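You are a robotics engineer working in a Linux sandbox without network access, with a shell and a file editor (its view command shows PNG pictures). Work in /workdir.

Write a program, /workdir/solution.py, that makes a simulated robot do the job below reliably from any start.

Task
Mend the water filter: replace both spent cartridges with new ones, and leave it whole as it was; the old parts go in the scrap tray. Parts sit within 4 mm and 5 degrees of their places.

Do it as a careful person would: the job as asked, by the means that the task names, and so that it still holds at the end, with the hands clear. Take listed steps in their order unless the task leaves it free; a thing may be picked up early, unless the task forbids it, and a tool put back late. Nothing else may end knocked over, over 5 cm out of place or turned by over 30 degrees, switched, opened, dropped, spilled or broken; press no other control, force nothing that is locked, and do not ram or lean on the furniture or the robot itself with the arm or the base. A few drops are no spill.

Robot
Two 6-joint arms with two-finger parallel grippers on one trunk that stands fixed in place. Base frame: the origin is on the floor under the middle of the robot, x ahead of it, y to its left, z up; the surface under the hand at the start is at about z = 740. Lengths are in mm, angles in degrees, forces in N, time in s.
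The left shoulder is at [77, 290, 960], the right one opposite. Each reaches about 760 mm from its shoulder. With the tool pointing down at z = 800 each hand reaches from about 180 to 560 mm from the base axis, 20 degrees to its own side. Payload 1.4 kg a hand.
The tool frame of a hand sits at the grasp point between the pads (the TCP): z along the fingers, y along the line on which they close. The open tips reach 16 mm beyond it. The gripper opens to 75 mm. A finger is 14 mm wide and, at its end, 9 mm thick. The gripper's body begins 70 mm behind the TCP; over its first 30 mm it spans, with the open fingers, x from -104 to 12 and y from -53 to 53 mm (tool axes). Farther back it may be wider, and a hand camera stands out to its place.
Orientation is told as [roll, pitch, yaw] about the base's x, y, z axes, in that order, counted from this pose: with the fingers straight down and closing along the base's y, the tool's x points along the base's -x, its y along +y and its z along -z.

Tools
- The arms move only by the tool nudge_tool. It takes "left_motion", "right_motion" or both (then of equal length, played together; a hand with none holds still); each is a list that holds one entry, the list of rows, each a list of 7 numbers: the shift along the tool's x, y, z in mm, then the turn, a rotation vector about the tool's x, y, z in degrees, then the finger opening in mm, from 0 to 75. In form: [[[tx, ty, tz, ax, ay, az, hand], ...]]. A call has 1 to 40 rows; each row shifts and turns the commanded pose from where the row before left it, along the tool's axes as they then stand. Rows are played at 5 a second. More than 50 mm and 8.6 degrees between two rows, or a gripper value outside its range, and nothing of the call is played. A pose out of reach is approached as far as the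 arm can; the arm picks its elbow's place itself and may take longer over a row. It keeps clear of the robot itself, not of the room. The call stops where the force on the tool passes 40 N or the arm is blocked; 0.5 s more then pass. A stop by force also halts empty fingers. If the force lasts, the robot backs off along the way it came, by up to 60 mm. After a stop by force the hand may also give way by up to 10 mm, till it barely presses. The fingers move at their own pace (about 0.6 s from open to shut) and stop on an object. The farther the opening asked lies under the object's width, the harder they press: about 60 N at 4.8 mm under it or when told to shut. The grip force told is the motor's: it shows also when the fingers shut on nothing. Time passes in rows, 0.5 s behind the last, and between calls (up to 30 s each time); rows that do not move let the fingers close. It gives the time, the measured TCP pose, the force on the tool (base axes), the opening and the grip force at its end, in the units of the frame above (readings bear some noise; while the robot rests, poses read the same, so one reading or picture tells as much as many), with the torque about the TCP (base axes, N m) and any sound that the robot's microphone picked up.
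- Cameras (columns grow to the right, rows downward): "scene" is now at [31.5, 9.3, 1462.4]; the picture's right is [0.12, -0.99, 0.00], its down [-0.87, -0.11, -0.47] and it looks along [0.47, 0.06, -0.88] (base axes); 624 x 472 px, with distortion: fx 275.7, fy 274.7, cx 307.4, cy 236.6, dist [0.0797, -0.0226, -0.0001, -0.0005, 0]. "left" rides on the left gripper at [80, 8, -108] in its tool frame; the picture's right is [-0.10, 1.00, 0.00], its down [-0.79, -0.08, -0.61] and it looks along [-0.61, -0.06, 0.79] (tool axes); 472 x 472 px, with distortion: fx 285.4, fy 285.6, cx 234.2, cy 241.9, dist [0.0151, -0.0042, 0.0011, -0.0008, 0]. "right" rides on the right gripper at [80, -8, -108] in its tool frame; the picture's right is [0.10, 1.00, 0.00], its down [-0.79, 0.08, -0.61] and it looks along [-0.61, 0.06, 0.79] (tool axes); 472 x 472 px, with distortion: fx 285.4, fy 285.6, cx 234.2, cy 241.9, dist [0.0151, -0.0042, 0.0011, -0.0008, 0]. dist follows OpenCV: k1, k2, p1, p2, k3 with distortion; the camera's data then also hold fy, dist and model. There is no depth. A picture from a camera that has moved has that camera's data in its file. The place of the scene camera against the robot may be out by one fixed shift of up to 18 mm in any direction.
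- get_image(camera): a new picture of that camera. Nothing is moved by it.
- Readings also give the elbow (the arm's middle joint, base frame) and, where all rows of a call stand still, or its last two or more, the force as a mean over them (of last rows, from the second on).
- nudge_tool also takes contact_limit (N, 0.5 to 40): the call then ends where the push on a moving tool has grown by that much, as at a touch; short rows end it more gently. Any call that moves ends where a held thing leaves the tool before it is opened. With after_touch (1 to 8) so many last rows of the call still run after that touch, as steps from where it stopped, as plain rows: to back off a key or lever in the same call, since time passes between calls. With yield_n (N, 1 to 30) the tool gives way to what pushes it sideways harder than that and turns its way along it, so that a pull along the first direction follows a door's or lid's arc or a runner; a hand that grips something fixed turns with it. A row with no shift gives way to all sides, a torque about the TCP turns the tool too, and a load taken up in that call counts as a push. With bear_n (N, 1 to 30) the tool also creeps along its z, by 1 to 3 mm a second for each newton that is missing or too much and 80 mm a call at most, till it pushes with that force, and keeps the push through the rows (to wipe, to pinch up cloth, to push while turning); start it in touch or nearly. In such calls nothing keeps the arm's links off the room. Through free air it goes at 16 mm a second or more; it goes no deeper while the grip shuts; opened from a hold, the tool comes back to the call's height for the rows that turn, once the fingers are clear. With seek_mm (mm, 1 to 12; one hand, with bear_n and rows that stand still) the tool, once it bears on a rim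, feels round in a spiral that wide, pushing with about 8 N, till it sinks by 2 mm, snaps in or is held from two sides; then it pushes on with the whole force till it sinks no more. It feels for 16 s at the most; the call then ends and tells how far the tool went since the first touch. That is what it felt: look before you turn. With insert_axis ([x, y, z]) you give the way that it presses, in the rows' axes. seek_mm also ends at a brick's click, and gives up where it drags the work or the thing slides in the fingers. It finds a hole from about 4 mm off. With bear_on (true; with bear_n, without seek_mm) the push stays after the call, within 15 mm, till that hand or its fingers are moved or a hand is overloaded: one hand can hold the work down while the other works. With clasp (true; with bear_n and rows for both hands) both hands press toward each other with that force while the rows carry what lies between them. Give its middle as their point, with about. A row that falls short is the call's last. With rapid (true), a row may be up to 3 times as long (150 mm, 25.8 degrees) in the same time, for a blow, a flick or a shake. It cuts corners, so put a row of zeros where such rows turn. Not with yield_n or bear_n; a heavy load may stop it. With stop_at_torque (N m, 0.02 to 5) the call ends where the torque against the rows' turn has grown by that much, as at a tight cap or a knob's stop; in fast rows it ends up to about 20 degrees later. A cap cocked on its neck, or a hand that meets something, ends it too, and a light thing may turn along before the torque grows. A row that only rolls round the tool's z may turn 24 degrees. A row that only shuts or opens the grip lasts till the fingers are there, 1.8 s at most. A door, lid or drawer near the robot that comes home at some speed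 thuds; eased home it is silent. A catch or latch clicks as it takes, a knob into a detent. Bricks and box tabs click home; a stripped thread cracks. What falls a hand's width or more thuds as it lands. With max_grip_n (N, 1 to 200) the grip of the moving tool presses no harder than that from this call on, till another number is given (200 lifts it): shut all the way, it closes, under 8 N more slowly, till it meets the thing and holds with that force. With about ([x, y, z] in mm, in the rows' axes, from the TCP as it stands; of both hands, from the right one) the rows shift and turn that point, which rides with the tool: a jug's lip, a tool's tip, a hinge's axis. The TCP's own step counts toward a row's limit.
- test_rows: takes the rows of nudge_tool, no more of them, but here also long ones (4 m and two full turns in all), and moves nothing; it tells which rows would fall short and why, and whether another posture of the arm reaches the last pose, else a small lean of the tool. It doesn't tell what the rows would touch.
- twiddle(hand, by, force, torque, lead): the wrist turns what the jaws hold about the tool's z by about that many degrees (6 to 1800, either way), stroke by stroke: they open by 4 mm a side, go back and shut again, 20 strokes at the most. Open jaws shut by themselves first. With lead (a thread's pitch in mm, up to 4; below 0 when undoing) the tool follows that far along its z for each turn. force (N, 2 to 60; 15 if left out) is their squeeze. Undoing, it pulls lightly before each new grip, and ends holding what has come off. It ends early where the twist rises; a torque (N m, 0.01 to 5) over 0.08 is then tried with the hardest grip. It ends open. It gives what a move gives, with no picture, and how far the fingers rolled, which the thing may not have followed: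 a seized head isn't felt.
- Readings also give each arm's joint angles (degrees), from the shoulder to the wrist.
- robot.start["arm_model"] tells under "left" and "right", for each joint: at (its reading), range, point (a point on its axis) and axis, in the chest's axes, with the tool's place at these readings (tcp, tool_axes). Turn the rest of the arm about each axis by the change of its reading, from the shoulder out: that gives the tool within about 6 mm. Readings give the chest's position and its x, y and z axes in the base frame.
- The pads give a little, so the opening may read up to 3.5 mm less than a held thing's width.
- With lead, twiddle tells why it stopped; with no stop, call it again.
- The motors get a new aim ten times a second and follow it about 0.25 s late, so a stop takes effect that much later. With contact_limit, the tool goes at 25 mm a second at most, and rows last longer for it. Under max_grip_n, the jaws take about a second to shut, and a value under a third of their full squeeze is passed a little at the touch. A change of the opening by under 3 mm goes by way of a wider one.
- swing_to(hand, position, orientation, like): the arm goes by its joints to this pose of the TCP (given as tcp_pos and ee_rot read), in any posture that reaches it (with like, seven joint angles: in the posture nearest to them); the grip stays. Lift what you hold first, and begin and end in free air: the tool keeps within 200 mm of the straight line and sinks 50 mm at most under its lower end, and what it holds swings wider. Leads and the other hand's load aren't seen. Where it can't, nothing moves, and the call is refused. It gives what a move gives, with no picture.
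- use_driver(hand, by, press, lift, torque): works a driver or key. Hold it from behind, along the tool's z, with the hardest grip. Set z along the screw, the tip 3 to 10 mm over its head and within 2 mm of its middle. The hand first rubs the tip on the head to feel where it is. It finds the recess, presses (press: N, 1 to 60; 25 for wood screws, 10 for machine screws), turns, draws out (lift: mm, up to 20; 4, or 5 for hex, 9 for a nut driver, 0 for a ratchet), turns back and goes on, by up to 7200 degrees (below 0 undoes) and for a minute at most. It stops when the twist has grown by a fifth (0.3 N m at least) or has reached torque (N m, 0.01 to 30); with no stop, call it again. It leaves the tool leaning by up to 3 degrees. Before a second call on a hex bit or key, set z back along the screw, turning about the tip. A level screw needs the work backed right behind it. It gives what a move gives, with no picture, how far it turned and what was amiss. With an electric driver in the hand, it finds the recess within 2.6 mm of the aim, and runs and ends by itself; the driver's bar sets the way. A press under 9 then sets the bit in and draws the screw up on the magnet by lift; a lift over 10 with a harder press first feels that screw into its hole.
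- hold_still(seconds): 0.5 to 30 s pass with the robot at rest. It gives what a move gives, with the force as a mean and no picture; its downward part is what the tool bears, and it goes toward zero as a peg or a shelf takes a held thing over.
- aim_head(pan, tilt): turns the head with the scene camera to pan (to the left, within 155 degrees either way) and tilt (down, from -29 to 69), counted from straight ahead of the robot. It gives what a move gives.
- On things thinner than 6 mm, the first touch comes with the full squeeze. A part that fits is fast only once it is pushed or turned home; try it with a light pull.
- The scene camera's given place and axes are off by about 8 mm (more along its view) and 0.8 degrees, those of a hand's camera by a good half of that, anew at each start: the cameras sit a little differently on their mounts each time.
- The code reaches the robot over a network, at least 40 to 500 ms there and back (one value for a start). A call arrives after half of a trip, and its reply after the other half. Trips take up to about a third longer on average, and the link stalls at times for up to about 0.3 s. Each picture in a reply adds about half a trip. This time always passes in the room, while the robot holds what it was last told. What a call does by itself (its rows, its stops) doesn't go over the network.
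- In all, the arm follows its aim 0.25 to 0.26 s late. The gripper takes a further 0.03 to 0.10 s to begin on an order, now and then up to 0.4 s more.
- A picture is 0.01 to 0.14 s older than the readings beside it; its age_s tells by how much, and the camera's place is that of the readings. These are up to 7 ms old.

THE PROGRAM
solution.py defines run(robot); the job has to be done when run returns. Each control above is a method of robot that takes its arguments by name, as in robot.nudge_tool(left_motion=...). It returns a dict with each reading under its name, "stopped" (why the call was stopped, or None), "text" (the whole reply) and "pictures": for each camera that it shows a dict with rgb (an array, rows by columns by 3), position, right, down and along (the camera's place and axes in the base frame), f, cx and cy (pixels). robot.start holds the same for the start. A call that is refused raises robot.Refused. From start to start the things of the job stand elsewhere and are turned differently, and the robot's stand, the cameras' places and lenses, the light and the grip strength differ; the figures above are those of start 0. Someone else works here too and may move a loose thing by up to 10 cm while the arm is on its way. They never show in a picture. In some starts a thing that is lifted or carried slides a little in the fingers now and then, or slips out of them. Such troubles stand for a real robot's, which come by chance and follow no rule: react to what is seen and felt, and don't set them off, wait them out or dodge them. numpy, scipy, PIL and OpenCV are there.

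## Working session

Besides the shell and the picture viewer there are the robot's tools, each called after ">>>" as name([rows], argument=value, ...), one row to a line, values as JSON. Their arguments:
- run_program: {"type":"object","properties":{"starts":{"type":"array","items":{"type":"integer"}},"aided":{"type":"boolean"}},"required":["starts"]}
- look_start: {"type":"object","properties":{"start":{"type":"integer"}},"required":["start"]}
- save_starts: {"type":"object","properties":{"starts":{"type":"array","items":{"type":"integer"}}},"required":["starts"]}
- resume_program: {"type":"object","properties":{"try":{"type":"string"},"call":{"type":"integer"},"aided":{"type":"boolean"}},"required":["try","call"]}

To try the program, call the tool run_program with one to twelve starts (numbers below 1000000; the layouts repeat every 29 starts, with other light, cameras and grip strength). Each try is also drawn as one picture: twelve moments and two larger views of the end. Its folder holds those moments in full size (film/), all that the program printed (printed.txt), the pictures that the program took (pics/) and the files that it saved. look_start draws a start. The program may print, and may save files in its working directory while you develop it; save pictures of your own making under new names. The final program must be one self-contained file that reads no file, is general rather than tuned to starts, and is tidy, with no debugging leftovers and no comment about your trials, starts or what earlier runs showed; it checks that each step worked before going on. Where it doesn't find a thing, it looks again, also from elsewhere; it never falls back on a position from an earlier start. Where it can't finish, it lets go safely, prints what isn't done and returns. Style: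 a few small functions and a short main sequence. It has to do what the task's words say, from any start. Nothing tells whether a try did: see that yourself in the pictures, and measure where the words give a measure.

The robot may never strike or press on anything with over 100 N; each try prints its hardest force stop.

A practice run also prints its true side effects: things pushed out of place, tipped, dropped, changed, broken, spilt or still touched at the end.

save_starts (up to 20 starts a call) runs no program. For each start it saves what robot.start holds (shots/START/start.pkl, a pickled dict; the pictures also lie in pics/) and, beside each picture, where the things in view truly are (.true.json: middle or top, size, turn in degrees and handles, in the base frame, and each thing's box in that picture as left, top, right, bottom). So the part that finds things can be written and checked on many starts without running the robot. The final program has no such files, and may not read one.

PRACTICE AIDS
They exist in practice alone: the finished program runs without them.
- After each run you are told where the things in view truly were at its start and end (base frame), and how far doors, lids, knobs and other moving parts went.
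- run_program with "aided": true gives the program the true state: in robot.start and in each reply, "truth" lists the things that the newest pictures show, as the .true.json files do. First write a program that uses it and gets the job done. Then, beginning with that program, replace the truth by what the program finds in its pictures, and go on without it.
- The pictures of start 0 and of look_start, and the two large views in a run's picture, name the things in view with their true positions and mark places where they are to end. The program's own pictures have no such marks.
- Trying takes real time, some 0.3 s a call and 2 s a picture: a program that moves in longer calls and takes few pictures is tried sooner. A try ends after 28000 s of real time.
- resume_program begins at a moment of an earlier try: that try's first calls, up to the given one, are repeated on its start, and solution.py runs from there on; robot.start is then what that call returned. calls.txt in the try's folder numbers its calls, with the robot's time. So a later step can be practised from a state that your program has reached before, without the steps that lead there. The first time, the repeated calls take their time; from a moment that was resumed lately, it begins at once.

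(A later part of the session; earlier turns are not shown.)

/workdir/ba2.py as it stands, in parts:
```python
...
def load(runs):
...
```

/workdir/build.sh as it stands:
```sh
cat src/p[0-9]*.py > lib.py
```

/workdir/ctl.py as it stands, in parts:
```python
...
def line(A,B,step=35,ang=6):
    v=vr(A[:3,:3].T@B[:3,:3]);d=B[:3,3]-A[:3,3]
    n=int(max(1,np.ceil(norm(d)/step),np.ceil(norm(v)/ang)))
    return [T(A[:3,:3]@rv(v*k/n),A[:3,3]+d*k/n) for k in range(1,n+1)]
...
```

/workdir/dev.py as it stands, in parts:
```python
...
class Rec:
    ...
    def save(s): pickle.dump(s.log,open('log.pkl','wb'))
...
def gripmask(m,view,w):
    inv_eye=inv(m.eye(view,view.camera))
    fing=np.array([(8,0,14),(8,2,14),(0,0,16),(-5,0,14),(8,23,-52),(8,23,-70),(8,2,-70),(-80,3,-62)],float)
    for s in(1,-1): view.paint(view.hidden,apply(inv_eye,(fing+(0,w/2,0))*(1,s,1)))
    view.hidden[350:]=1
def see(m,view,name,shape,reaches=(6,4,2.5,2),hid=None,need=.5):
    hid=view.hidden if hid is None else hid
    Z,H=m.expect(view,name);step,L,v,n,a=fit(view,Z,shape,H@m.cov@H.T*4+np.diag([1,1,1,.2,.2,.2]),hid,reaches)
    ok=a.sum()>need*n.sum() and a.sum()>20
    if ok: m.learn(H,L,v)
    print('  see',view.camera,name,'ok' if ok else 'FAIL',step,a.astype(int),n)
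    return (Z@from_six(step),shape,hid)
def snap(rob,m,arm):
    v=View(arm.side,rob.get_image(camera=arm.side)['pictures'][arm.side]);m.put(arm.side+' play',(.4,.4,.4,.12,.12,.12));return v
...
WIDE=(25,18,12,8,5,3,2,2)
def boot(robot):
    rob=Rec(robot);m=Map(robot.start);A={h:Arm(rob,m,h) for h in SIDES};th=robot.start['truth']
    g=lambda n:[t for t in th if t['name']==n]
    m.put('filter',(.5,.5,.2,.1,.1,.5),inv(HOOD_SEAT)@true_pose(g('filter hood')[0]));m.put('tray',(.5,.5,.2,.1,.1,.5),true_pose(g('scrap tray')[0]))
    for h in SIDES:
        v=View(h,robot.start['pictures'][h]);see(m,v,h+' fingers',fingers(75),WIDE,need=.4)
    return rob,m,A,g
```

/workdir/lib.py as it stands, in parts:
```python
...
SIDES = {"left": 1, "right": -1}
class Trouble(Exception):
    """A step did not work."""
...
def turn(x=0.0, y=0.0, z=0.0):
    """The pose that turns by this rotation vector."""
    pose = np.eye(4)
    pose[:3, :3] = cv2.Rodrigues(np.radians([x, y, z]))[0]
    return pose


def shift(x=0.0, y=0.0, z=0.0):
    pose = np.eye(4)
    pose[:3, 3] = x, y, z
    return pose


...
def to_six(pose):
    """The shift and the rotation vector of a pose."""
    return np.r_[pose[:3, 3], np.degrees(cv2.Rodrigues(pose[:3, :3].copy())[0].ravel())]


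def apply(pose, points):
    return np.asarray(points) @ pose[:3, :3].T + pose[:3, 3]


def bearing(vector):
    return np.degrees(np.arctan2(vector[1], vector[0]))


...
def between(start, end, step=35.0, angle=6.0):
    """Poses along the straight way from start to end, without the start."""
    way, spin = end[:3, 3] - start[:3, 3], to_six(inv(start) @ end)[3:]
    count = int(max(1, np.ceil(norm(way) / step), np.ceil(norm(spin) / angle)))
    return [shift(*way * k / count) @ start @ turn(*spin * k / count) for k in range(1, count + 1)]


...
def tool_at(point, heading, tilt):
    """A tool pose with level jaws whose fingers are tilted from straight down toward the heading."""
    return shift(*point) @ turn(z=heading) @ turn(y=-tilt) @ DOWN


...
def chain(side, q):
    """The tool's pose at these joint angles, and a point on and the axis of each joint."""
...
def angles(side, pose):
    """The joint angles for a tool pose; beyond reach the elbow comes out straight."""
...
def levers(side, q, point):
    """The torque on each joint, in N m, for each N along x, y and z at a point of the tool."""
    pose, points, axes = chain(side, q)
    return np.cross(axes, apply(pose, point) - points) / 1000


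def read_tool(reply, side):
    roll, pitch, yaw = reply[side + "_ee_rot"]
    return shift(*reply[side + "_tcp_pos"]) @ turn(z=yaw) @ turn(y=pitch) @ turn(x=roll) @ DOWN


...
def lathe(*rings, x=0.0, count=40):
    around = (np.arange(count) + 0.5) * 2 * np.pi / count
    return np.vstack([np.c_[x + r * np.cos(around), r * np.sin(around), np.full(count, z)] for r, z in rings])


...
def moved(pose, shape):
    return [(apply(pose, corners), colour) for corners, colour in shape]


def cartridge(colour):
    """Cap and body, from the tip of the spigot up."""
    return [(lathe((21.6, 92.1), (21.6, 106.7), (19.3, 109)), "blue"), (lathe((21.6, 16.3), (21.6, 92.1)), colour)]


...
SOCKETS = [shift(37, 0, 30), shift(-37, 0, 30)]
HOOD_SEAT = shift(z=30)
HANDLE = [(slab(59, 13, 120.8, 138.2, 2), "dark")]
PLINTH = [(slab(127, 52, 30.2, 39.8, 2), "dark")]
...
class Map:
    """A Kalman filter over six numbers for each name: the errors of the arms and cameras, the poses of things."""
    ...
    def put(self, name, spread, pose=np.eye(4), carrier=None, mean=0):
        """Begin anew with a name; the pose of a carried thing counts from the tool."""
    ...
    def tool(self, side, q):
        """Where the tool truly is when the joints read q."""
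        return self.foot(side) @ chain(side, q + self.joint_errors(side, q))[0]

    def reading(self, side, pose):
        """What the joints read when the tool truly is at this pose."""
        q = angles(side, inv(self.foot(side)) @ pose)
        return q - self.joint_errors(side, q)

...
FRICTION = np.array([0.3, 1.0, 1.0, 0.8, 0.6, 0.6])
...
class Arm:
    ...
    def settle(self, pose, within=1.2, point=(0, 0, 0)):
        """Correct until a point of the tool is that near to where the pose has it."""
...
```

>>> run_program(starts=[9,13], aided=true)

```text
start 9: the program ran to its end; ended at 121 s after 81 calls; force stops 0; side effects: none; picture: runs/011_start9/film.png
truly, at the start (base frame, mm): water filter middle [447.0, -35.0, 828.0], turned -87.0 degrees; filter hood middle [450.0, -14.0, 839.0], turned -87.0 degrees; fresh cartridge middle [385.0, 252.0, 794.0], turned 60.0 degrees; fresh cartridge middle [382.0, 172.0, 794.0], turned 141.0 degrees; spent cartridge middle [448.0, 23.0, 825.0], turned -87.0 degrees; spent cartridge middle [452.0, -51.0, 825.0], turned -87.0 degrees; filter scrap top [435.0, -240.0, 744.0], turned -90.0 degrees; scrap tray middle [435.0, -240.0, 755.0], turned -90.0 degrees; cartridge holder middle [470.0, 200.0, 751.0], turned -90.0 degrees; filter leaflet middle [649.0, 31.0, 873.0], turned -88.0 degrees
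truly, at the end (base frame, mm): water filter middle [447.0, -35.0, 828.0], turned -87.0 degrees; filter hood middle [450.0, -14.0, 839.0], turned -87.0 degrees; fresh cartridge middle [385.0, 252.0, 794.0], turned 60.0 degrees; fresh cartridge middle [382.0, 172.0, 794.0], turned 141.0 degrees; spent cartridge middle [448.0, 23.0, 825.0], turned -87.0 degrees; spent cartridge middle [452.0, -51.0, 825.0], turned -87.0 degrees; filter scrap top [435.0, -240.0, 744.0], turned -90.0 degrees; scrap tray middle [435.0, -240.0, 755.0], turned -90.0 degrees; cartridge holder middle [470.0, 200.0, 751.0], turned -90.0 degrees; filter leaflet middle [649.0, 31.0, 873.0], turned -88.0 degrees

start 13: the program ran to its end; ended at 126 s after 81 calls; force stops 0; side effects: none; picture: runs/011_start13/film.png
truly, at the start (base frame, mm): water filter middle [432.0, -50.0, 828.0], turned -86.0 degrees; filter hood middle [436.0, -28.0, 839.0], turned -86.0 degrees; fresh cartridge middle [385.0, 206.0, 794.0], turned -62.0 degrees; fresh cartridge middle [393.0, 109.0, 794.0], turned 9.0 degrees; spent cartridge middle [433.0, 9.0, 825.0], turned -86.0 degrees; spent cartridge middle [438.0, -65.0, 825.0], turned -86.0 degrees; filter scrap top [435.0, -290.0, 744.0], turned -90.0 degrees; cartridge holder middle [470.0, 150.0, 751.0], turned -90.0 degrees; scrap tray middle [435.0, -290.0, 755.0], turned -90.0 degrees; filter leaflet middle [668.0, -86.0, 873.0], turned -90.0 degrees
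truly, at the end (base frame, mm): water filter middle [432.0, -50.0, 828.0], turned -86.0 degrees; filter hood middle [436.0, -28.0, 839.0], turned -86.0 degrees; fresh cartridge middle [385.0, 206.0, 794.0], turned -62.0 degrees; fresh cartridge middle [393.0, 109.0, 794.0], turned 9.0 degrees; spent cartridge middle [433.0, 9.0, 825.0], turned -86.0 degrees; spent cartridge middle [438.0, -65.0, 825.0], turned -86.0 degrees; filter scrap top [435.0, -290.0, 744.0], turned -90.0 degrees; scrap tray middle [435.0, -290.0, 755.0], turned -90.0 degrees; cartridge holder middle [470.0, 150.0, 751.0], turned -90.0 degrees; filter leaflet middle [668.0, -86.0, 873.0], turned -90.0 degrees
```

```bash
cd /workdir && python - <<'E'
import pickle,numpy as np,cv2
np.set_printoptions(precision=2,suppress=True,linewidth=200)
from lib import FRICTION
im=np.full((640,1500,3),255,np.uint8)
for r,s in enumerate((9,13)):
    o=pickle.load(open(f'runs/011_start{s}/out.pkl','rb'))
    S=o['stair']
    for j in range(6):
        cx,cy=125+250*j,160+320*r;k=55/FRICTION[j]
        cv2.line(im,(cx-120,cy),(cx+120,cy),(200,200,200));cv2.line(im,(cx,cy-150),(cx,cy+150),(200,200,200))
        for u in(-1,1):cv2.line(im,(cx+55*u,cy-5),(cx+55*u,cy+5),(0,0,0));cv2.line(im,(cx-5,cy+55*u),(cx+5,cy+55*u),(0,0,0))
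        p=np.c_[cx+S[:,0]*55,cy-S[:,1+j]*k].astype(np.int32);cv2.polylines(im,[p],False,(255,0,0),1)
        for q in p:cv2.circle(im,tuple(map(int,q)),2,(0,0,255),-1)
    print(o['dither']);print(o['rest'][:,:2].reshape(4,-1))
cv2.imwrite('v/a.png',im)
E
```

```text
[[-0.07 -0.17  0.24  0.24  0.25  0.05]
 [ 0.02 -0.24  0.27  0.15  0.12  0.04]
 [ 0.37 -0.28  0.55 -0.17  0.29  0.12]
 [ 0.03  0.21 -0.03  0.2   0.14  0.04]
 [-0.05 -0.12  0.02  0.05  0.05  0.13]
 [ 0.27 -0.44  0.67 -0.1   0.02  0.03]
 [-0.16 -0.14  0.1  -0.32  0.41 -0.11]
 [-0.11 -0.39  0.45  0.55 -0.29 -0.06]
 [-0.21 -0.73  0.38  0.1   0.46  0.27]
 [ 0.09  0.64  0.32 -0.69  0.42  0.36]
 [-0.05 -0.22  0.27  0.21 -0.37 -0.13]
 [-0.23 -0.23  0.46  0.48  0.22 -0.34]]
[[ 0.01 -0.05  0.13 -0.08  0.01  0.01  0.01 -0.04  0.1  -0.06  0.01  0.01]
 [ 0.03  0.06 -0.11  0.06  0.01  0.03  0.04  0.04 -0.07  0.04  0.02  0.03]
 [-0.03 -0.06  0.14 -0.09 -0.02 -0.03 -0.02 -0.05  0.11 -0.06 -0.01 -0.02]
 [ 0.07  0.07 -0.1   0.04  0.08  0.15  0.01  0.05 -0.06  0.01  0.    0.01]]
[[-0.09 -0.16  0.15  0.19  0.17  0.  ]
 [-0.03 -0.14  0.27 -0.06  0.08  0.06]
 [ 0.07 -0.19  0.17 -0.06  0.07  0.  ]
 [-0.07 -0.13  0.37 -0.01  0.03 -0.07]
 [-0.2  -0.14 -0.01  0.16 -0.11 -0.06]
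 [ 0.03 -0.14  0.59 -0.15 -0.1  -0.06]
 [-0.28 -0.1   0.15 -0.43  0.36 -0.21]
 [-0.27 -0.64  1.04  0.46 -0.46 -0.33]
 [-0.33 -0.51  0.84  0.41  0.21  0.26]
 [ 0.14  0.55  0.76 -0.61  0.47  0.37]
 [-0.34  0.33 -0.41  0.83 -0.51 -0.21]
 [-0.19 -0.13  0.66  0.72  0.21 -0.3 ]]
[[ 0.01  0.03  0.    0.07 -0.02  0.02  0.    0.05 -0.05  0.1  -0.02  0.01]
 [ 0.03  0.06 -0.09  0.04  0.01  0.03  0.04  0.03 -0.05  0.02  0.02  0.03]
 [-0.05 -0.07  0.16 -0.1  -0.02 -0.04 -0.03 -0.06  0.12 -0.07 -0.02 -0.03]
 [ 0.26 -0.04 -0.05 -0.09  0.3   0.48  0.14 -0.03 -0.02 -0.04  0.18  0.29]]
```

View /workdir/v/a.png

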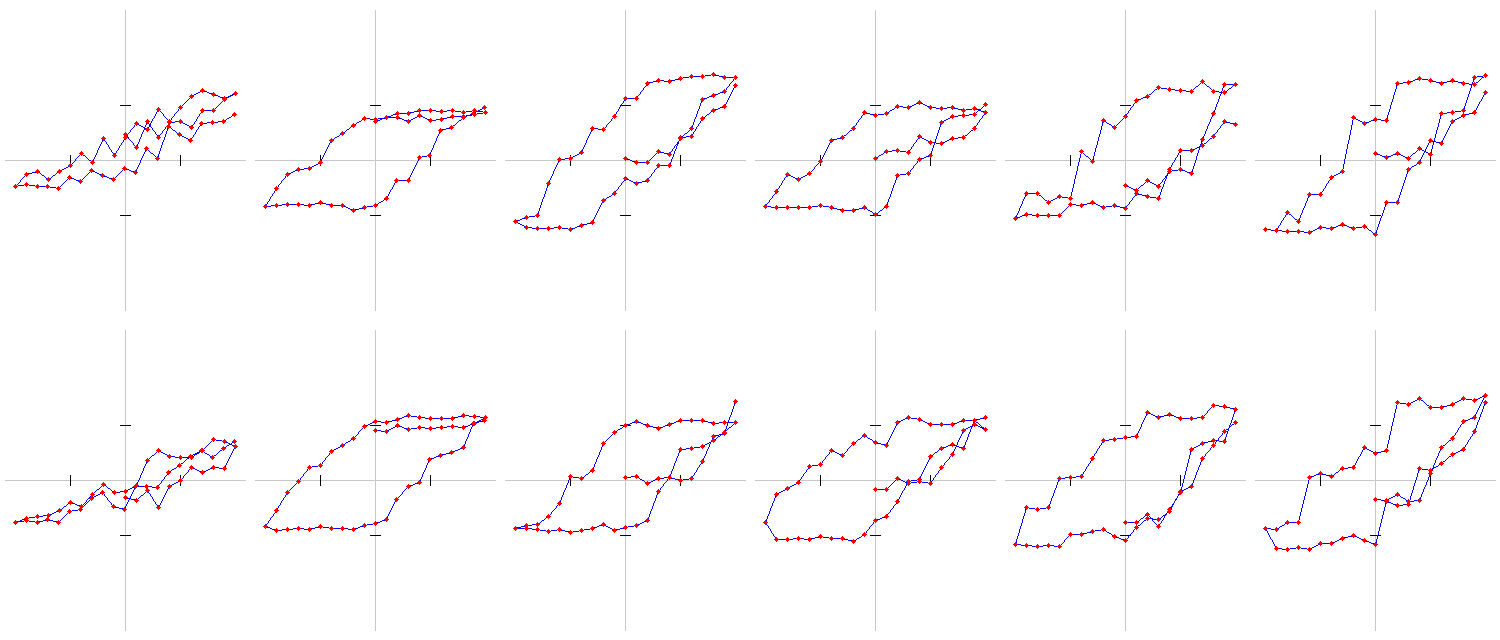

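```bash
cd /workdir; for d in runs/01*; do echo $d $(stat -c '%w' $d | cut -c12-19) $(stat -c '%y' $d/film.png | cut -c12-19); done
cat > src/p4.py <<'E'
# -------------------------------------------------------------------- arms

FRICTION = np.array([0.25, 1.0, 0.8, 0.8, 0.55, 0.55])
FINE = np.array([0.08, 0.1, 0.12, 0.2, 0.2, 0.3])
STIFFNESS = np.radians([80, 80, 80, 10, 10, 10])


class Arm:
    """Moves a tool to true poses. Each joint's command leads its aim by what friction and load hold back."""

    def __init__(self, robot, world_map, side):
        self.robot, self.map, self.side = robot, world_map, side
        self.reply, self.opening, self.heard = robot.start, 75.0, ""
        self.command = read_tool(robot.start, side)
        self.lead = np.array([-FRICTION, FRICTION])

    def joints(self):
        return angles(self.side, read_tool(self.reply, self.side))

    def pose(self):
        return self.map.tool(self.side, self.joints())

    def width(self):
        return self.reply[self.side + "_width"]

    def send(self, aims, **options):
        """Command these joint angles one after the other."""
        rows = []
        for q in aims:
            for pose in between(self.command, chain(self.side, q)[0], 48, 8.4):
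                rows.append([*to_six(inv(self.command) @ pose).tolist(), self.opening])
                self.command = pose
        for k in range(0, len(rows), 40):
            self.reply = self.robot.nudge_tool(**{self.side + "_motion": [rows[k:k + 40]]}, **options)
            self.heard += self.reply.get("heard", "")
            if self.reply["stopped"] or "out of reach" in self.reply["text"]:
                self.command = read_tool(self.reply, self.side)
                raise Trouble(f"the {self.side} arm did not get through")

    def follow(self, goals, fine=1.0):
        """Pass through these joint readings and come to rest at the last; gives which way each joint went."""
        q, ways, aims = self.joints(), np.zeros(6), []
        for goal in goals:
            going = np.abs(goal - q) > FINE * fine
            ways, q = np.where(going, np.sign(goal - q), ways), np.where(going, goal, q)
            aims.append(goal + self.lead.mean(0) + ways * np.ptp(self.lead, axis=0) / 2)
        self.send(aims + aims[-1:] * 2 + [goals[-1] + self.lead.mean(0)])
        return ways

    def move(self, *poses, step=35.0):
        """Go in straight lines through these poses."""
        lines = zip((self.pose(),) + poses, poses)
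        return self.follow([self.map.reading(self.side, pose) for line in lines for pose in between(*line, step)])

    def adapt(self, goal, ways):
        self.lead += np.clip(goal - self.joints(), -0.6, 0.6) * np.where(ways == [[-1], [1]], 0.7, 0.35) * np.abs(ways)
        self.lead = np.clip(self.lead, FRICTION * [[-3.5], [-1.5]], FRICTION * [[1.5], [3.5]])

    def jaws(self, opening, force=200):
        self.opening = float(opening)
        self.send([angles(self.side, self.command)] * 3, max_grip_n=force)
E
sh build.sh
cat > solution.py <<'E'
import sys;sys.path.insert(0,'/workdir')
from dev import *
np.set_printoptions(precision=2)
def run(robot):
  rob=Rec(robot);m=Map(robot.start);A={h:Arm(rob,m,h) for h in SIDES};R=A['right'];L=A['left'];out=[]
  L.move(tool_at([280,330,1010],0,15));rng=np.random.default_rng(0)
  for t in range(4):
    P=tool_at([400+rng.normal()*30,-120+rng.normal()*60,1030],rng.normal()*15,25+t*6)
    for z in(0,0,0,0,-20,-20,-20,-25,-30,-35,-35,-35):
      G=shift(z=z)@P;q=R.joints();ways=R.move(G,step=35 if z==0 else 5);g=m.reading('right',G)
      e=apply(R.pose(),[35,0,85])-apply(G,[35,0,85]);out.append(np.r_[z,e,ways,R.joints()-g,R.lead.ravel()]);R.adapt(g,ways)
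  pickle.dump(np.array(out),open('out.pkl','wb'))
E
```

```text
runs/010_start9 10:50:10 00:00:00
runs/011_start13 11:01:06 00:00:00
runs/011_start9 11:01:05 00:00:00
```

>>> run_program(starts=[9,13], aided=true)

```text
start 9: the program ran to its end; ended at 75 s after 49 calls; force stops 0; side effects: none; picture: runs/012_start9/film.png
truly, at the start (base frame, mm): water filter middle [447.0, -35.0, 828.0], turned -87.0 degrees; filter hood middle [450.0, -14.0, 839.0], turned -87.0 degrees; fresh cartridge middle [385.0, 252.0, 794.0], turned 60.0 degrees; fresh cartridge middle [382.0, 172.0, 794.0], turned 141.0 degrees; spent cartridge middle [448.0, 23.0, 825.0], turned -87.0 degrees; spent cartridge middle [452.0, -51.0, 825.0], turned -87.0 degrees; filter scrap top [435.0, -240.0, 744.0], turned -90.0 degrees; scrap tray middle [435.0, -240.0, 755.0], turned -90.0 degrees; cartridge holder middle [470.0, 200.0, 751.0], turned -90.0 degrees; filter leaflet middle [649.0, 31.0, 873.0], turned -88.0 degrees
truly, at the end (base frame, mm): water filter middle [447.0, -35.0, 828.0], turned -87.0 degrees; filter hood middle [450.0, -14.0, 839.0], turned -87.0 degrees; fresh cartridge middle [385.0, 252.0, 794.0], turned 60.0 degrees; fresh cartridge middle [382.0, 172.0, 794.0], turned 141.0 degrees; spent cartridge middle [448.0, 23.0, 825.0], turned -87.0 degrees; spent cartridge middle [452.0, -51.0, 825.0], turned -87.0 degrees; filter scrap top [435.0, -240.0, 744.0], turned -90.0 degrees; scrap tray middle [435.0, -240.0, 755.0], turned -90.0 degrees; cartridge holder middle [470.0, 200.0, 751.0], turned -90.0 degrees; filter leaflet middle [649.0, 31.0, 873.0], turned -88.0 degrees

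start 13: the program ran to its end; ended at 77 s after 49 calls; force stops 0; side effects: none; picture: runs/012_start13/film.png
truly, at the start (base frame, mm): water filter middle [432.0, -50.0, 828.0], turned -86.0 degrees; filter hood middle [436.0, -28.0, 839.0], turned -86.0 degrees; fresh cartridge middle [385.0, 206.0, 794.0], turned -62.0 degrees; fresh cartridge middle [393.0, 109.0, 794.0], turned 9.0 degrees; spent cartridge middle [433.0, 9.0, 825.0], turned -86.0 degrees; spent cartridge middle [438.0, -65.0, 825.0], turned -86.0 degrees; filter scrap top [435.0, -290.0, 744.0], turned -90.0 degrees; cartridge holder middle [470.0, 150.0, 751.0], turned -90.0 degrees; scrap tray middle [435.0, -290.0, 755.0], turned -90.0 degrees; filter leaflet middle [668.0, -86.0, 873.0], turned -90.0 degrees
truly, at the end (base frame, mm): water filter middle [432.0, -50.0, 828.0], turned -86.0 degrees; filter hood middle [436.0, -28.0, 839.0], turned -86.0 degrees; fresh cartridge middle [385.0, 206.0, 794.0], turned -62.0 degrees; fresh cartridge middle [393.0, 109.0, 794.0], turned 9.0 degrees; spent cartridge middle [433.0, 9.0, 825.0], turned -86.0 degrees; spent cartridge middle [438.0, -65.0, 825.0], turned -86.0 degrees; filter scrap top [435.0, -290.0, 744.0], turned -90.0 degrees; scrap tray middle [435.0, -290.0, 755.0], turned -90.0 degrees; filter leaflet middle [668.0, -86.0, 873.0], turned -90.0 degrees; cartridge holder middle [470.0, 150.0, 751.0], turned -90.0 degrees
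```

```bash
cd /workdir; python - <<'E'
import pickle,numpy as np
np.set_printoptions(precision=1,suppress=True,linewidth=200)
for s in (9,13):
    o=pickle.load(open(f'runs/012_start{s}/out.pkl','rb'))
    print(np.linalg.norm(o[:,1:3],axis=1).reshape(4,-1));print(o[:,3].reshape(4,-1));print(o[-1,16:].round(2))
for r in o[12:36]: print(int(r[0]),r[1:4],r[4:10].astype(int),(r[10:16]*100).astype(int))
E
```

```text
[[2.2 1.4 1.1 1.1 0.5 0.5 0.5 0.5 0.5 0.6 0.6 0.7]
 [1.9 3.2 0.3 0.1 1.4 1.2 0.2 0.5 1.1 0.8 0.6 0.3]
 [2.1 1.3 1.1 2.3 1.6 0.4 0.8 1.1 0.4 1.1 1.  1.1]
 [1.5 1.4 0.6 0.3 0.8 0.4 0.4 0.1 0.5 0.3 3.3 1.2]]
[[-1.6 -0.9  1.3  1.2 -0.2 -0.2 -0.2  0.  -0.1 -0.  -0.1 -0.2]
 [ 4.9 -3.9 -1.3 -0.9  1.   1.  -0.3  0.6  0.2 -1.3 -1.2 -0.1]
 [ 0.2 -0.6 -0.5  0.6 -2.7 -3.1  1.1  0.5  0.9 -0.7 -0.6 -0.6]
 [ 5.6 -1.5  4.5 -1.7  0.8 -1.6 -0.2  1.5 -0.1 -0.2  3.6 -1.8]]
[-0.6 -1.  -1.1 -0.9 -0.6 -0.6  0.4  0.8  1.   0.8  0.8  0.6]
[[3.  1.  0.9 0.9 1.1 1.3 1.5 1.2 0.7 0.9 0.8 0.7]
 [1.4 1.5 0.1 0.2 0.4 0.4 0.3 0.2 0.4 1.  0.9 0.7]
 [1.2 1.8 1.7 0.4 0.6 0.9 0.9 0.7 0.8 0.4 0.6 1.6]
 [0.5 0.8 0.5 0.4 0.9 0.5 0.2 0.2 0.1 0.5 0.6 2.1]]
[[-2.4  1.1  1.  -0.2 -1.5 -0.6 -0.6 -0.3 -0.3 -0.  -0.   0.1]
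 [ 4.1 -2.5 -0.1  0.2 -0.6 -0.6 -0.4  0.2  1.1  0.1 -0.9 -0.9]
 [ 1.9  0.8  0.4  0.6 -3.6 -2.1  3.   0.4  1.  -1.1  1.5  1.9]
 [ 5.7 -3.7  0.6 -0.5  1.9 -1.8 -1.   0.1  0.1  0.5  0.6 -2.5]]
[-0.5 -1.  -1.1 -1.4 -0.8 -0.7  0.4  1.   1.1  0.6  0.6  0.6]
0 [0.2 1.4 4.1] [-1 -1  1  0  1  1] [ 20 -46 -20   9   8   7]
0 [-1.5  0.3 -2.5] [-1  1  1  0  0  0] [14 24 14  8  3  3]
0 [-0.   0.1 -0.1] [-1 -1 -1  0  0  0] [ -2  14 -17  14  -5   0]
0 [-0.1  0.2  0.2] [ 0 -1  1  0  0  0] [ 2  4 -9  8  0  2]
-20 [-0.4 -0.2 -0.6] [ 0 -1  1 -1  0  0] [  0  -6  20 -11  -1   0]
-20 [-0.3 -0.3 -0.6] [ 0  0 -1  0  0  0] [ -3  -5  19 -11  -2  -2]
-20 [-0.2 -0.3 -0.4] [ 0  0 -1  0  0  0] [-3 -3 12 -7 -2 -2]
-25 [0.2 0.1 0.2] [ 0  0  1 -1  0  0] [  0   8 -13   8  -1   0]
-30 [0.4 0.  1.1] [ 0 -1  1 -1  0  0] [ -3  12 -38  28  -2  -3]
-35 [1.  0.1 0.1] [ 0 -1  1 -1  0  0] [ -2  14 -15  -5   5   4]
-35 [-0.7 -0.6 -0.9] [ 0 -1  1  0  0  0] [ -3 -15  36 -17   2   6]
-35 [-0.6 -0.4 -0.9] [ 0  1 -1  0  0  0] [ -2 -12  33 -19  -2  -1]
0 [1.1 0.5 1.9] [ 1  1 -1  1  1  1] [-21 -50  43 -63 -42 -44]
0 [ 1.6 -0.8  0.8] [ 1  1 -1  1  1  1] [-15 -20  23 -35  11  16]
0 [ 0.6 -1.5  0.4] [ 1  1 -1  1  0  0] [-18  28 -57  52   7  16]
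0 [ 0.4 -0.1  0.6] [ 1 -1  1 -1  0  0] [  0  25 -52  38   9  16]
-20 [ 0.5 -0.3 -3.6] [ 0 -1  1 -1  0  0] [-1 55 -9  0 13 22]
-20 [ 0.9 -0.3 -2.1] [ 0 -1  0  0  0  0] [ -7  39 -14   0   7  17]
-20 [0.9 0.1 3. ] [ 0 -1  1  0  0  0] [  0 -32  -3  -4  18  26]
-25 [-0.5 -0.5  0.4] [ 0  1  1 -1  0  0] [  5 -18  17   3  15  25]
-30 [0.7 0.4 1. ] [ 0  0  1 -1  0  0] [ 2 -6 -5 -5 11 21]
-35 [ 0.3 -0.3 -1.1] [ 0  0  1 -1  0  0] [  0  -2  31 -27  13  20]
-35 [ 0.2 -0.5  1.5] [ 0  0 -1  1  0  0] [ -2  -2 -27  30  12  17]
-35 [1.3 0.9 1.9] [ 0  0  1 -1  0  0] [  2  -5 -22  -4  10  15]
```

```bash
cd /workdir
python - <<'E'
s=open('src/p4.py').read()
s=s.replace('''    def adapt(self, goal, ways):
        self.lead += np.clip(goal - self.joints(), -0.6, 0.6) * np.where(ways == [[-1], [1]], 0.7, 0.35) * np.abs(ways)
        self.lead = np.clip(self.lead, FRICTION * [[-3.5], [-1.5]], FRICTION * [[1.5], [3.5]])
''','''    def settle(self, pose, within=1.5, point=(0, 0, 0)):
        """Correct until a point of the tool is that near to where the pose has it; gives what is left."""
        goal = self.map.reading(self.side, pose)
        for tries_left in range(7, -1, -1):
            miss = inv(pose) @ self.pose()
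            left = max(norm((apply(self.pose(), point) - apply(pose, point)) * (1, 1, 0.5)), 1.5 * norm(to_six(miss)[3:]))
            if left < within or not tries_left:
                return left
            ways = self.follow([goal], within)
            self.lead += np.clip(goal - self.joints(), -0.6, 0.6) * np.where(ways == [[-1], [1]], 0.6, 0.3) * np.abs(ways)
            self.lead = np.clip(self.lead, FRICTION * [[-3.5], [-1.5]], FRICTION * [[1.5], [3.5]])
''')
open('src/p4.py','w').write(s)
E
sh build.sh
cat > solution.py <<'E'
import sys;sys.path.insert(0,'/workdir')
from dev import *
def ring(r=20.8,z0=40,z1=43): return [(lathe((r,z0),(r,z1))-[0,0,30],'blue')]
def fshape(hood,cs):
    s=moved(HOOD_SEAT,HANDLE) if hood else []
    s+=[x for k in(0,1) for S,c in zip(SOCKETS,cs) if c for x in moved(S,cartridge(c))[k:k+1]]
    s+=[x for S,c in zip(SOCKETS,cs) if not c for x in moved(S,ring())]
    return s+PLINTH
def run(robot):
  rob,m,A,g=boot(robot);L,R=A['left'],A['right'];m.put('filter',(3,3,.2,.1,.1,2),m.pose('filter'))
  import dev;P_=print;dev.print=lambda *a:None if 'see' in a[0] and a[3]=='ok' else P_(*a)
  cs=['brown','brown'];hood=1
  try:
    L.move(tool_at([280,330,1010],0,15));F=m.pose('filter');c=F[:3,3];az=bearing(F[:3,1])
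    def look(a,re=(6,4,2.5,2)):
        v=snap(rob,m,a);gripmask(m,v,a.width());see(m,v,'filter',fshape(hood,cs),re);return v
    for d,a,t in(([-90,-100,260],30,10),([-70,0,250],-10,15),([-30,0,230],az,30)):
        R.move(tool_at(c+d,a,t));look(R,re=WIDE)
    F=m.pose('filter');G=tool_at(apply(F,[0,0,165]),az,20)@shift(z=-7)
    R.move(G@shift(z=-40));look(R);F=m.pose('filter');G=tool_at(apply(F,[0,0,165]),bearing(F[:3,1]),20)@shift(z=-7)
    R.move(G,step=10);R.settle(G,1);look(R);R.jaws(0);look(R);hood=0
    def trials(seat,H,offs,top,press):
      aim=lambda x,y,z,w=0:m.pose('filter')@seat@shift(x,y,z)@turn(z=w)@inv(H)
      rel=lambda:to_six(inv(m.pose('filter')@seat)@R.pose()@H)
      for n,(x,y,w) in enumerate(offs):
        R.move(aim(*rel()[:2],top+2),step=5);R.settle(aim(x,y,top,w),.8,H[:3,3]);a=rel()
        if n in(0,1): snap(rob,m,R)
        R.move(aim(x,y,press,w),step=2);b=rel();f=R.reply['right_wrist_force'][2]
        print((x,y,w),a[[0,1,2,5]],b[[0,1,2,3,4]],f)
        if n in(4,9): snap(rob,m,R)
    H=inv(R.pose())@m.pose('filter')@HOOD_SEAT
    trials(HOOD_SEAT,H,[(0,0,0),(2,0,0),(-2,0,0),(3.5,0,0),(5,0,0),(-3.5,0,0),(0,2,0),(0,-2,0),(0,3.5,0),(0,5,0),(0,-3.5,0),(0,0,2),(0,0,4),(0,0,0)],15,-6)
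    R.move(shift(z=60)@G,step=10);snap(rob,m,R);R.move(shift(z=125)@G,step=10);snap(rob,m,R);R.move(shift(-60,0,160)@G,step=10)
    t=m.pose('tray')[:3,3];P=tool_at([t[0]-20,t[1]-260,740+135],-35,20)@shift(z=-7)
    R.move(shift(-50,0,190)@P);snap(rob,m,R);R.move(shift(z=40)@P);snap(rob,m,R);R.move(shift(z=8)@P);R.settle(shift(z=8)@P);R.move(shift(z=-4)@P,step=3)
    R.jaws(75);snap(rob,m,R)
    for Q in(P@shift(z=-60),shift(-20,70,70)@P@turn(z=50),shift(-20,0,80)@P@turn(y=20),shift(-30,-80,40)@P@turn(z=-50),shift(-60,0,50)@P@turn(y=-20)):
        R.move(Q);snap(rob,m,R)
    R.move(shift(-60,0,130)@P,tool_at(c+[-80,-30,240],0,15));look(R)
    F=m.pose('filter');G=tool_at(apply(F@SOCKETS[0],[0,0,92]),az,25)@shift(x=2)
    R.opening=62;R.move(G@shift(z=-50));look(R);R.move(G,step=10);R.settle(G);look(R);R.jaws(0);look(R)
    H=inv(R.pose())@m.pose('filter')@SOCKETS[0];q0=R.joints();P0=R.pose();lev=levers('right',q0,(0,0,0))
    for f in(3,5,7,9,11,13,16):
        R.send([m.reading('right',shift(z=1.5*f)@P0)+lev[:,2]*f/STIFFNESS]*2);d=R.pose()[:3,3]-P0[:3,3];print(f,d,R.reply['right_wrist_force'])
        if d[2]>8:break
    trials(SOCKETS[0],H,[(0,0,0),(2,0,0),(3,0,0),(4,0,0),(0,2,0),(0,3,0),(0,4,0),(0,-3,0),(0,0,0)],18,2)
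  finally: rob.save()
E
```

```text
(no output)
```

>>> run_program(starts=[9,13], aided=true)

```text
start 9: the program crashed; ended at 203 s after 128 calls; force stops 0; side effects: filter hood is still touched; picture: runs/013_start9/film.png
truly, at the start (base frame, mm): water filter middle [447.0, -35.0, 828.0], turned -87.0 degrees; filter hood middle [450.0, -14.0, 839.0], turned -87.0 degrees; fresh cartridge middle [385.0, 252.0, 794.0], turned 60.0 degrees; fresh cartridge middle [382.0, 172.0, 794.0], turned 141.0 degrees; spent cartridge middle [448.0, 23.0, 825.0], turned -87.0 degrees; spent cartridge middle [452.0, -51.0, 825.0], turned -87.0 degrees; filter scrap top [435.0, -240.0, 744.0], turned -90.0 degrees; scrap tray middle [435.0, -240.0, 755.0], turned -90.0 degrees; cartridge holder middle [470.0, 200.0, 751.0], turned -90.0 degrees; filter leaflet middle [649.0, 31.0, 873.0], turned -88.0 degrees
truly, at the end (base frame, mm): water filter middle [447.0, -35.0, 828.0], turned -87.0 degrees; filter hood middle [442.0, -20.0, 958.0], turned -86.0 degrees; fresh cartridge middle [385.0, 252.0, 794.0], turned 60.0 degrees; fresh cartridge middle [382.0, 172.0, 794.0], turned 141.0 degrees; spent cartridge middle [448.0, 23.0, 825.0], turned -87.0 degrees; spent cartridge middle [452.0, -51.0, 825.0], turned -87.0 degrees; filter scrap top [435.0, -240.0, 744.0], turned -90.0 degrees; filter leaflet middle [649.0, 31.0, 873.0], turned -88.0 degrees; cartridge holder middle [470.0, 200.0, 751.0], turned -90.0 degrees; scrap tray middle [435.0, -240.0, 755.0], turned -90.0 degrees
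  see left left fingers ok [ 2.2 -4.1 -5.6  0.8 -0.2 -0.2] [39 39 36 37] [55 57 83 84]
  see right right fingers ok [-1.9 -0.3  6.7 -0.3 -0.3  0.2] [36 37 29 29] [51 51 68 69]
(0, 0, 0) [ 0.4  0.3 15.9  0. ] [-0.3  0.3 -0.2 -0.  -0. ] 2.8
(2, 0, 0) [ 2.6 -1.  14.4 -0.2] [1.  1.1 0.  0.1 0.1] 2.4
(-2, 0, 0) [-2.8 -0.1 13.8  0.1] [-2.1 -1.3  0.6  0.3  0.3] -2.7
(3.5, 0, 0) [ 3.5 -0.1 14.5 -0.1] [1.3 0.6 0.5 0.3 0.4] -0.6
(5, 0, 0) [ 5.4  0.1 15.9  0.1] [2.8 0.2 9.7 0.4 0.7] 6.1
(-3.5, 0, 0) [-4.1 -0.2 15.9  0. ] [-3.9 -0.6 11.1  0.5  0.4] 5.2
(0, 2, 0) [-0.7  5.2 18.3 -0.3] [-1.   5.2 11.6  1.2  0.6] 3.5
(0, -2, 0) [ 0.6 -3.2 13.7  0.2] [-1.8  0.5  0.4  0.4  0.3] 1.5
(0, 3.5, 0) [-0.6  4.2 14.6 -0.2] [-1.2  5.4 11.3  0.9  0.6] 4.2
(0, 5, 0) [-0.8  4.9 14.8 -0.1] [-1.4  5.5 11.3  0.8  0.6] 6.0
(0, -3.5, 0) [ 0.4 -5.3 13.8  0.1] [-1.1 -1.1  0.   0.4  0.2] 2.8
(0, 0, 2) [ 0.1  0.6 15.3  2.1] [-1.9  3.  11.5  1.   0.7] 6.6
(0, 0, 4) [-0.1  0.2 14.4  3.9] [-0.5  1.  11.6  0.9  0.6] 4.9
(0, 0, 0) [ 0.6  0.4 14.7  0.1] [0.6 1.  0.1 0.3 0.1] 1.1
   !! 128 None {'right hand out of reach, approached as far as the arm can': 'row 7 (row 7: joint 4 at its end (1 is at the shoulder); short by 8.0 mm and 0.0 degrees)'}
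Traceback (most recent call last):
  File "solution.py", line 33, in run
    R.move(shift(z=60)@G,step=10);snap(rob,m,R);R.move(shift(z=125)@G,step=10);snap(rob,m,R);R.move(shift(-60,0,160)@G,step=10)
                                                ~~~~~~^^^^^^^^^^^^^^^^^^^^^^^^
  File "/workdir/lib.py", line 415, in move
    return self.follow([self.map.reading(self.side, pose) for line in lines for pose in between(*line, step)])
           ~~~~~~~~~~~^^^^^^^^^^^^^^^^^^^^^^^^^^^^^^^^^^^^^^^^^^^^^^^^^^^^^^^^^^^^^^^^^^^^^^^^^^^^^^^^^^^^^^^^
  File "/workdir/lib.py", line 409, in follow
    self.send(aims + aims[-1:] * 2 + [goals[-1] + self.lead.mean(0)])
    ~~~~~~~~~^^^^^^^^^^^^^^^^^^^^^^^^^^^^^^^^^^^^^^^^^^^^^^^^^^^^^^^^
  File "/workdir/lib.py", line 400, in send
    raise Trouble(f"the {self.side} arm did not get through")
lib.Trouble: the right arm did not get through

start 13: the program crashed; ended at 193 s after 114 calls; force stops 0; side effects: filter hood is still touched; picture: runs/013_start13/film.png
truly, at the start (base frame, mm): water filter middle [432.0, -50.0, 828.0], turned -86.0 degrees; filter hood middle [436.0, -28.0, 839.0], turned -86.0 degrees; fresh cartridge middle [385.0, 206.0, 794.0], turned -62.0 degrees; fresh cartridge middle [393.0, 109.0, 794.0], turned 9.0 degrees; spent cartridge middle [433.0, 9.0, 825.0], turned -86.0 degrees; spent cartridge middle [438.0, -65.0, 825.0], turned -86.0 degrees; filter scrap top [435.0, -290.0, 744.0], turned -90.0 degrees; cartridge holder middle [470.0, 150.0, 751.0], turned -90.0 degrees; scrap tray middle [435.0, -290.0, 755.0], turned -90.0 degrees; filter leaflet middle [668.0, -86.0, 873.0], turned -90.0 degrees
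truly, at the end (base frame, mm): water filter middle [432.0, -50.0, 828.0], turned -86.0 degrees; filter hood middle [434.0, -28.0, 958.0], turned -86.0 degrees; fresh cartridge middle [385.0, 206.0, 794.0], turned -62.0 degrees; fresh cartridge middle [393.0, 109.0, 794.0], turned 9.0 degrees; spent cartridge middle [433.0, 9.0, 825.0], turned -86.0 degrees; spent cartridge middle [438.0, -65.0, 825.0], turned -86.0 degrees; filter scrap top [435.0, -290.0, 744.0], turned -90.0 degrees; filter leaflet middle [668.0, -86.0, 873.0], turned -90.0 degrees; cartridge holder middle [470.0, 150.0, 751.0], turned -90.0 degrees; scrap tray middle [435.0, -290.0, 755.0], turned -90.0 degrees
  see left left fingers ok [-2.1  2.   0.1 -0.1  0.1  0. ] [38 37 35 25] [53 53 78 74]
  see right right fingers ok [ 0.5 -5.3 -0.3  0.3 -0.3 -0.1] [36 35 33 36] [53 54 75 80]
(0, 0, 0) [-0.4  0.5 14.1  0. ] [ 0.2  0.3 -0.1  0.   0. ] 2.6
(2, 0, 0) [ 2.3  0.  15.4 -0.1] [1.1 1.3 0.5 0.2 0.2] 1.2
(-2, 0, 0) [-1.5 -0.5 14.8 -0. ] [-2.5  0.5  0.5  0.2  0.2] 3.0
(3.5, 0, 0) [ 3.3  0.6 14.8 -0.1] [1.6 1.4 0.8 0.3 0.4] 2.5
(5, 0, 0) [ 4.5  0.  15.9  0. ] [2.2 1.4 0.9 0.4 0.6] -0.5
(-3.5, 0, 0) [-3.4 -0.5 14.8 -0. ] [-2.3 -0.2  0.4 -0.  -0. ] 1.7
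(0, 2, 0) [-1.   2.9 15.  -0.1] [0.1 1.2 0.1 0.1 0.1] 2.9
(0, -2, 0) [ 0.  -2.1 15.2  0.1] [ 0.1 -1.2  0.3  0.3  0.1] 1.5
(0, 3.5, 0) [-0.5  3.7 14.5 -0.1] [-1.3  6.4 10.4  0.9  0.2] 6.6
(0, 5, 0) [-0.   4.3 14.7 -0.1] [-0.9  3.9  1.1 -0.2  0.1] 3.5
(0, -3.5, 0) [-0.5 -2.7 15.2  0. ] [-0.7 -0.9 10.7  1.   0.3] 5.4
(0, 0, 2) [ 0.3  0.3 15.3  2. ] [-1.7  2.4  0.6  0.4  0.1] 1.7
(0, 0, 4) [ 0.4  0.2 14.4  4. ] [-3.   4.4 10.6  1.3  0.5] 4.9
(0, 0, 0) [ 0.2  0.  15.5  0.1] [-1.9  3.6  0.3  0.7  0.3] 0.7
   !! 114 None {'right hand out of reach, approached as far as the arm can': 'row 7 (row 7: joint 4 at its end (1 is at the shoulder); short by 7.0 mm and 0.0 degrees)'}
Traceback (most recent call last):
  File "solution.py", line 33, in run
    R.move(shift(z=60)@G,step=10);snap(rob,m,R);R.move(shift(z=125)@G,step=10);snap(rob,m,R);R.move(shift(-60,0,160)@G,step=10)
                                                ~~~~~~^^^^^^^^^^^^^^^^^^^^^^^^
  File "/workdir/lib.py", line 415, in move
    return self.follow([self.map.reading(self.side, pose) for line in lines for pose in between(*line, step)])
           ~~~~~~~~~~~^^^^^^^^^^^^^^^^^^^^^^^^^^^^^^^^^^^^^^^^^^^^^^^^^^^^^^^^^^^^^^^^^^^^^^^^^^^^^^^^^^^^^^^^
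  File "/workdir/lib.py", line 409, in follow
    self.send(aims + aims[-1:] * 2 + [goals[-1] + self.lead.mean(0)])
    ~~~~~~~~~^^^^^^^^^^^^^^^^^^^^^^^^^^^^^^^^^^^^^^^^^^^^^^^^^^^^^^^^
  File "/workdir/lib.py", line 400, in send
    raise Trouble(f"the {self.side} arm did not get through")
lib.Trouble: the right arm did not get through
```

```bash
cd /workdir
python - <<'E'
from dev import *
S=[pickle.load(open(f'shots/{i}/start.pkl','rb')) for i in range(29)]
for h in SIDES:
    a=np.array([s[h+'_tcp_pos']+s[h+'_ee_rot'] for s in S]);print(a.min(0),a.max(0))
V=[(280,330,1030,0,8),(400,250,1030,-10,24),(300,130,1040,-40,10),(340,70,1040,25,16),(280,480,1030,30,8)]
for x,y,z,h,t in V: print(angles('left',tool_at((x,y,z),h,t)))
E
cat > solution.py <<'E'
import sys;sys.path.insert(0,'/workdir')
from dev import *
V=[(280,330,1030,0,8),(400,250,1030,-10,24),(300,130,1040,-40,10),(340,70,1040,25,16),(280,480,1030,30,8)]
def run(robot):
  rob=Rec(robot);m=Map(robot.start);A={h:Arm(rob,m,h) for h in SIDES}
  def go(a,k):
    s=SIDES[a.side];x,y,z,h,t=V[k];g=angles(a.side,tool_at((x,y*s,z),h*s,t));q=a.joints();n=int(np.abs(g-q).max()/5)+1
    a.follow([q+(g-q)*i/n for i in range(1,n+1)])
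  try:
    go(A['right'],0)
    for h,ks in(('left',(0,1,2,3)),('right',(4,0,1,2,3))):
      for k in ks: go(A[h],k);rob.get_image(camera=h)
      if h=='left':go(A[h],0)
  finally: rob.save()
E
```

```text
[227.7   7.6 978.6  -0.9  -0.8  -0.8] [ 342.1  502.8 1025.8    0.6    1.3    1.1]
[ 251.3 -279.1  982.2   -0.3   -1.4    0.2] [ 338.9  -30.  1023.1    0.9    0.4    0.9]
[-7.1 -7.5 99.3 80.3 89.  -7. ]
[ 8.2  3.9 89.8 62.3 89.3 -1.6]
[35.5  6.8 82.7 80.5 89.2 -4.4]
[ 39.9  20.4  65.3  87.3 104.5  64. ]
[-38.7   5.9  86.   80.1  88.8  -8.6]
```

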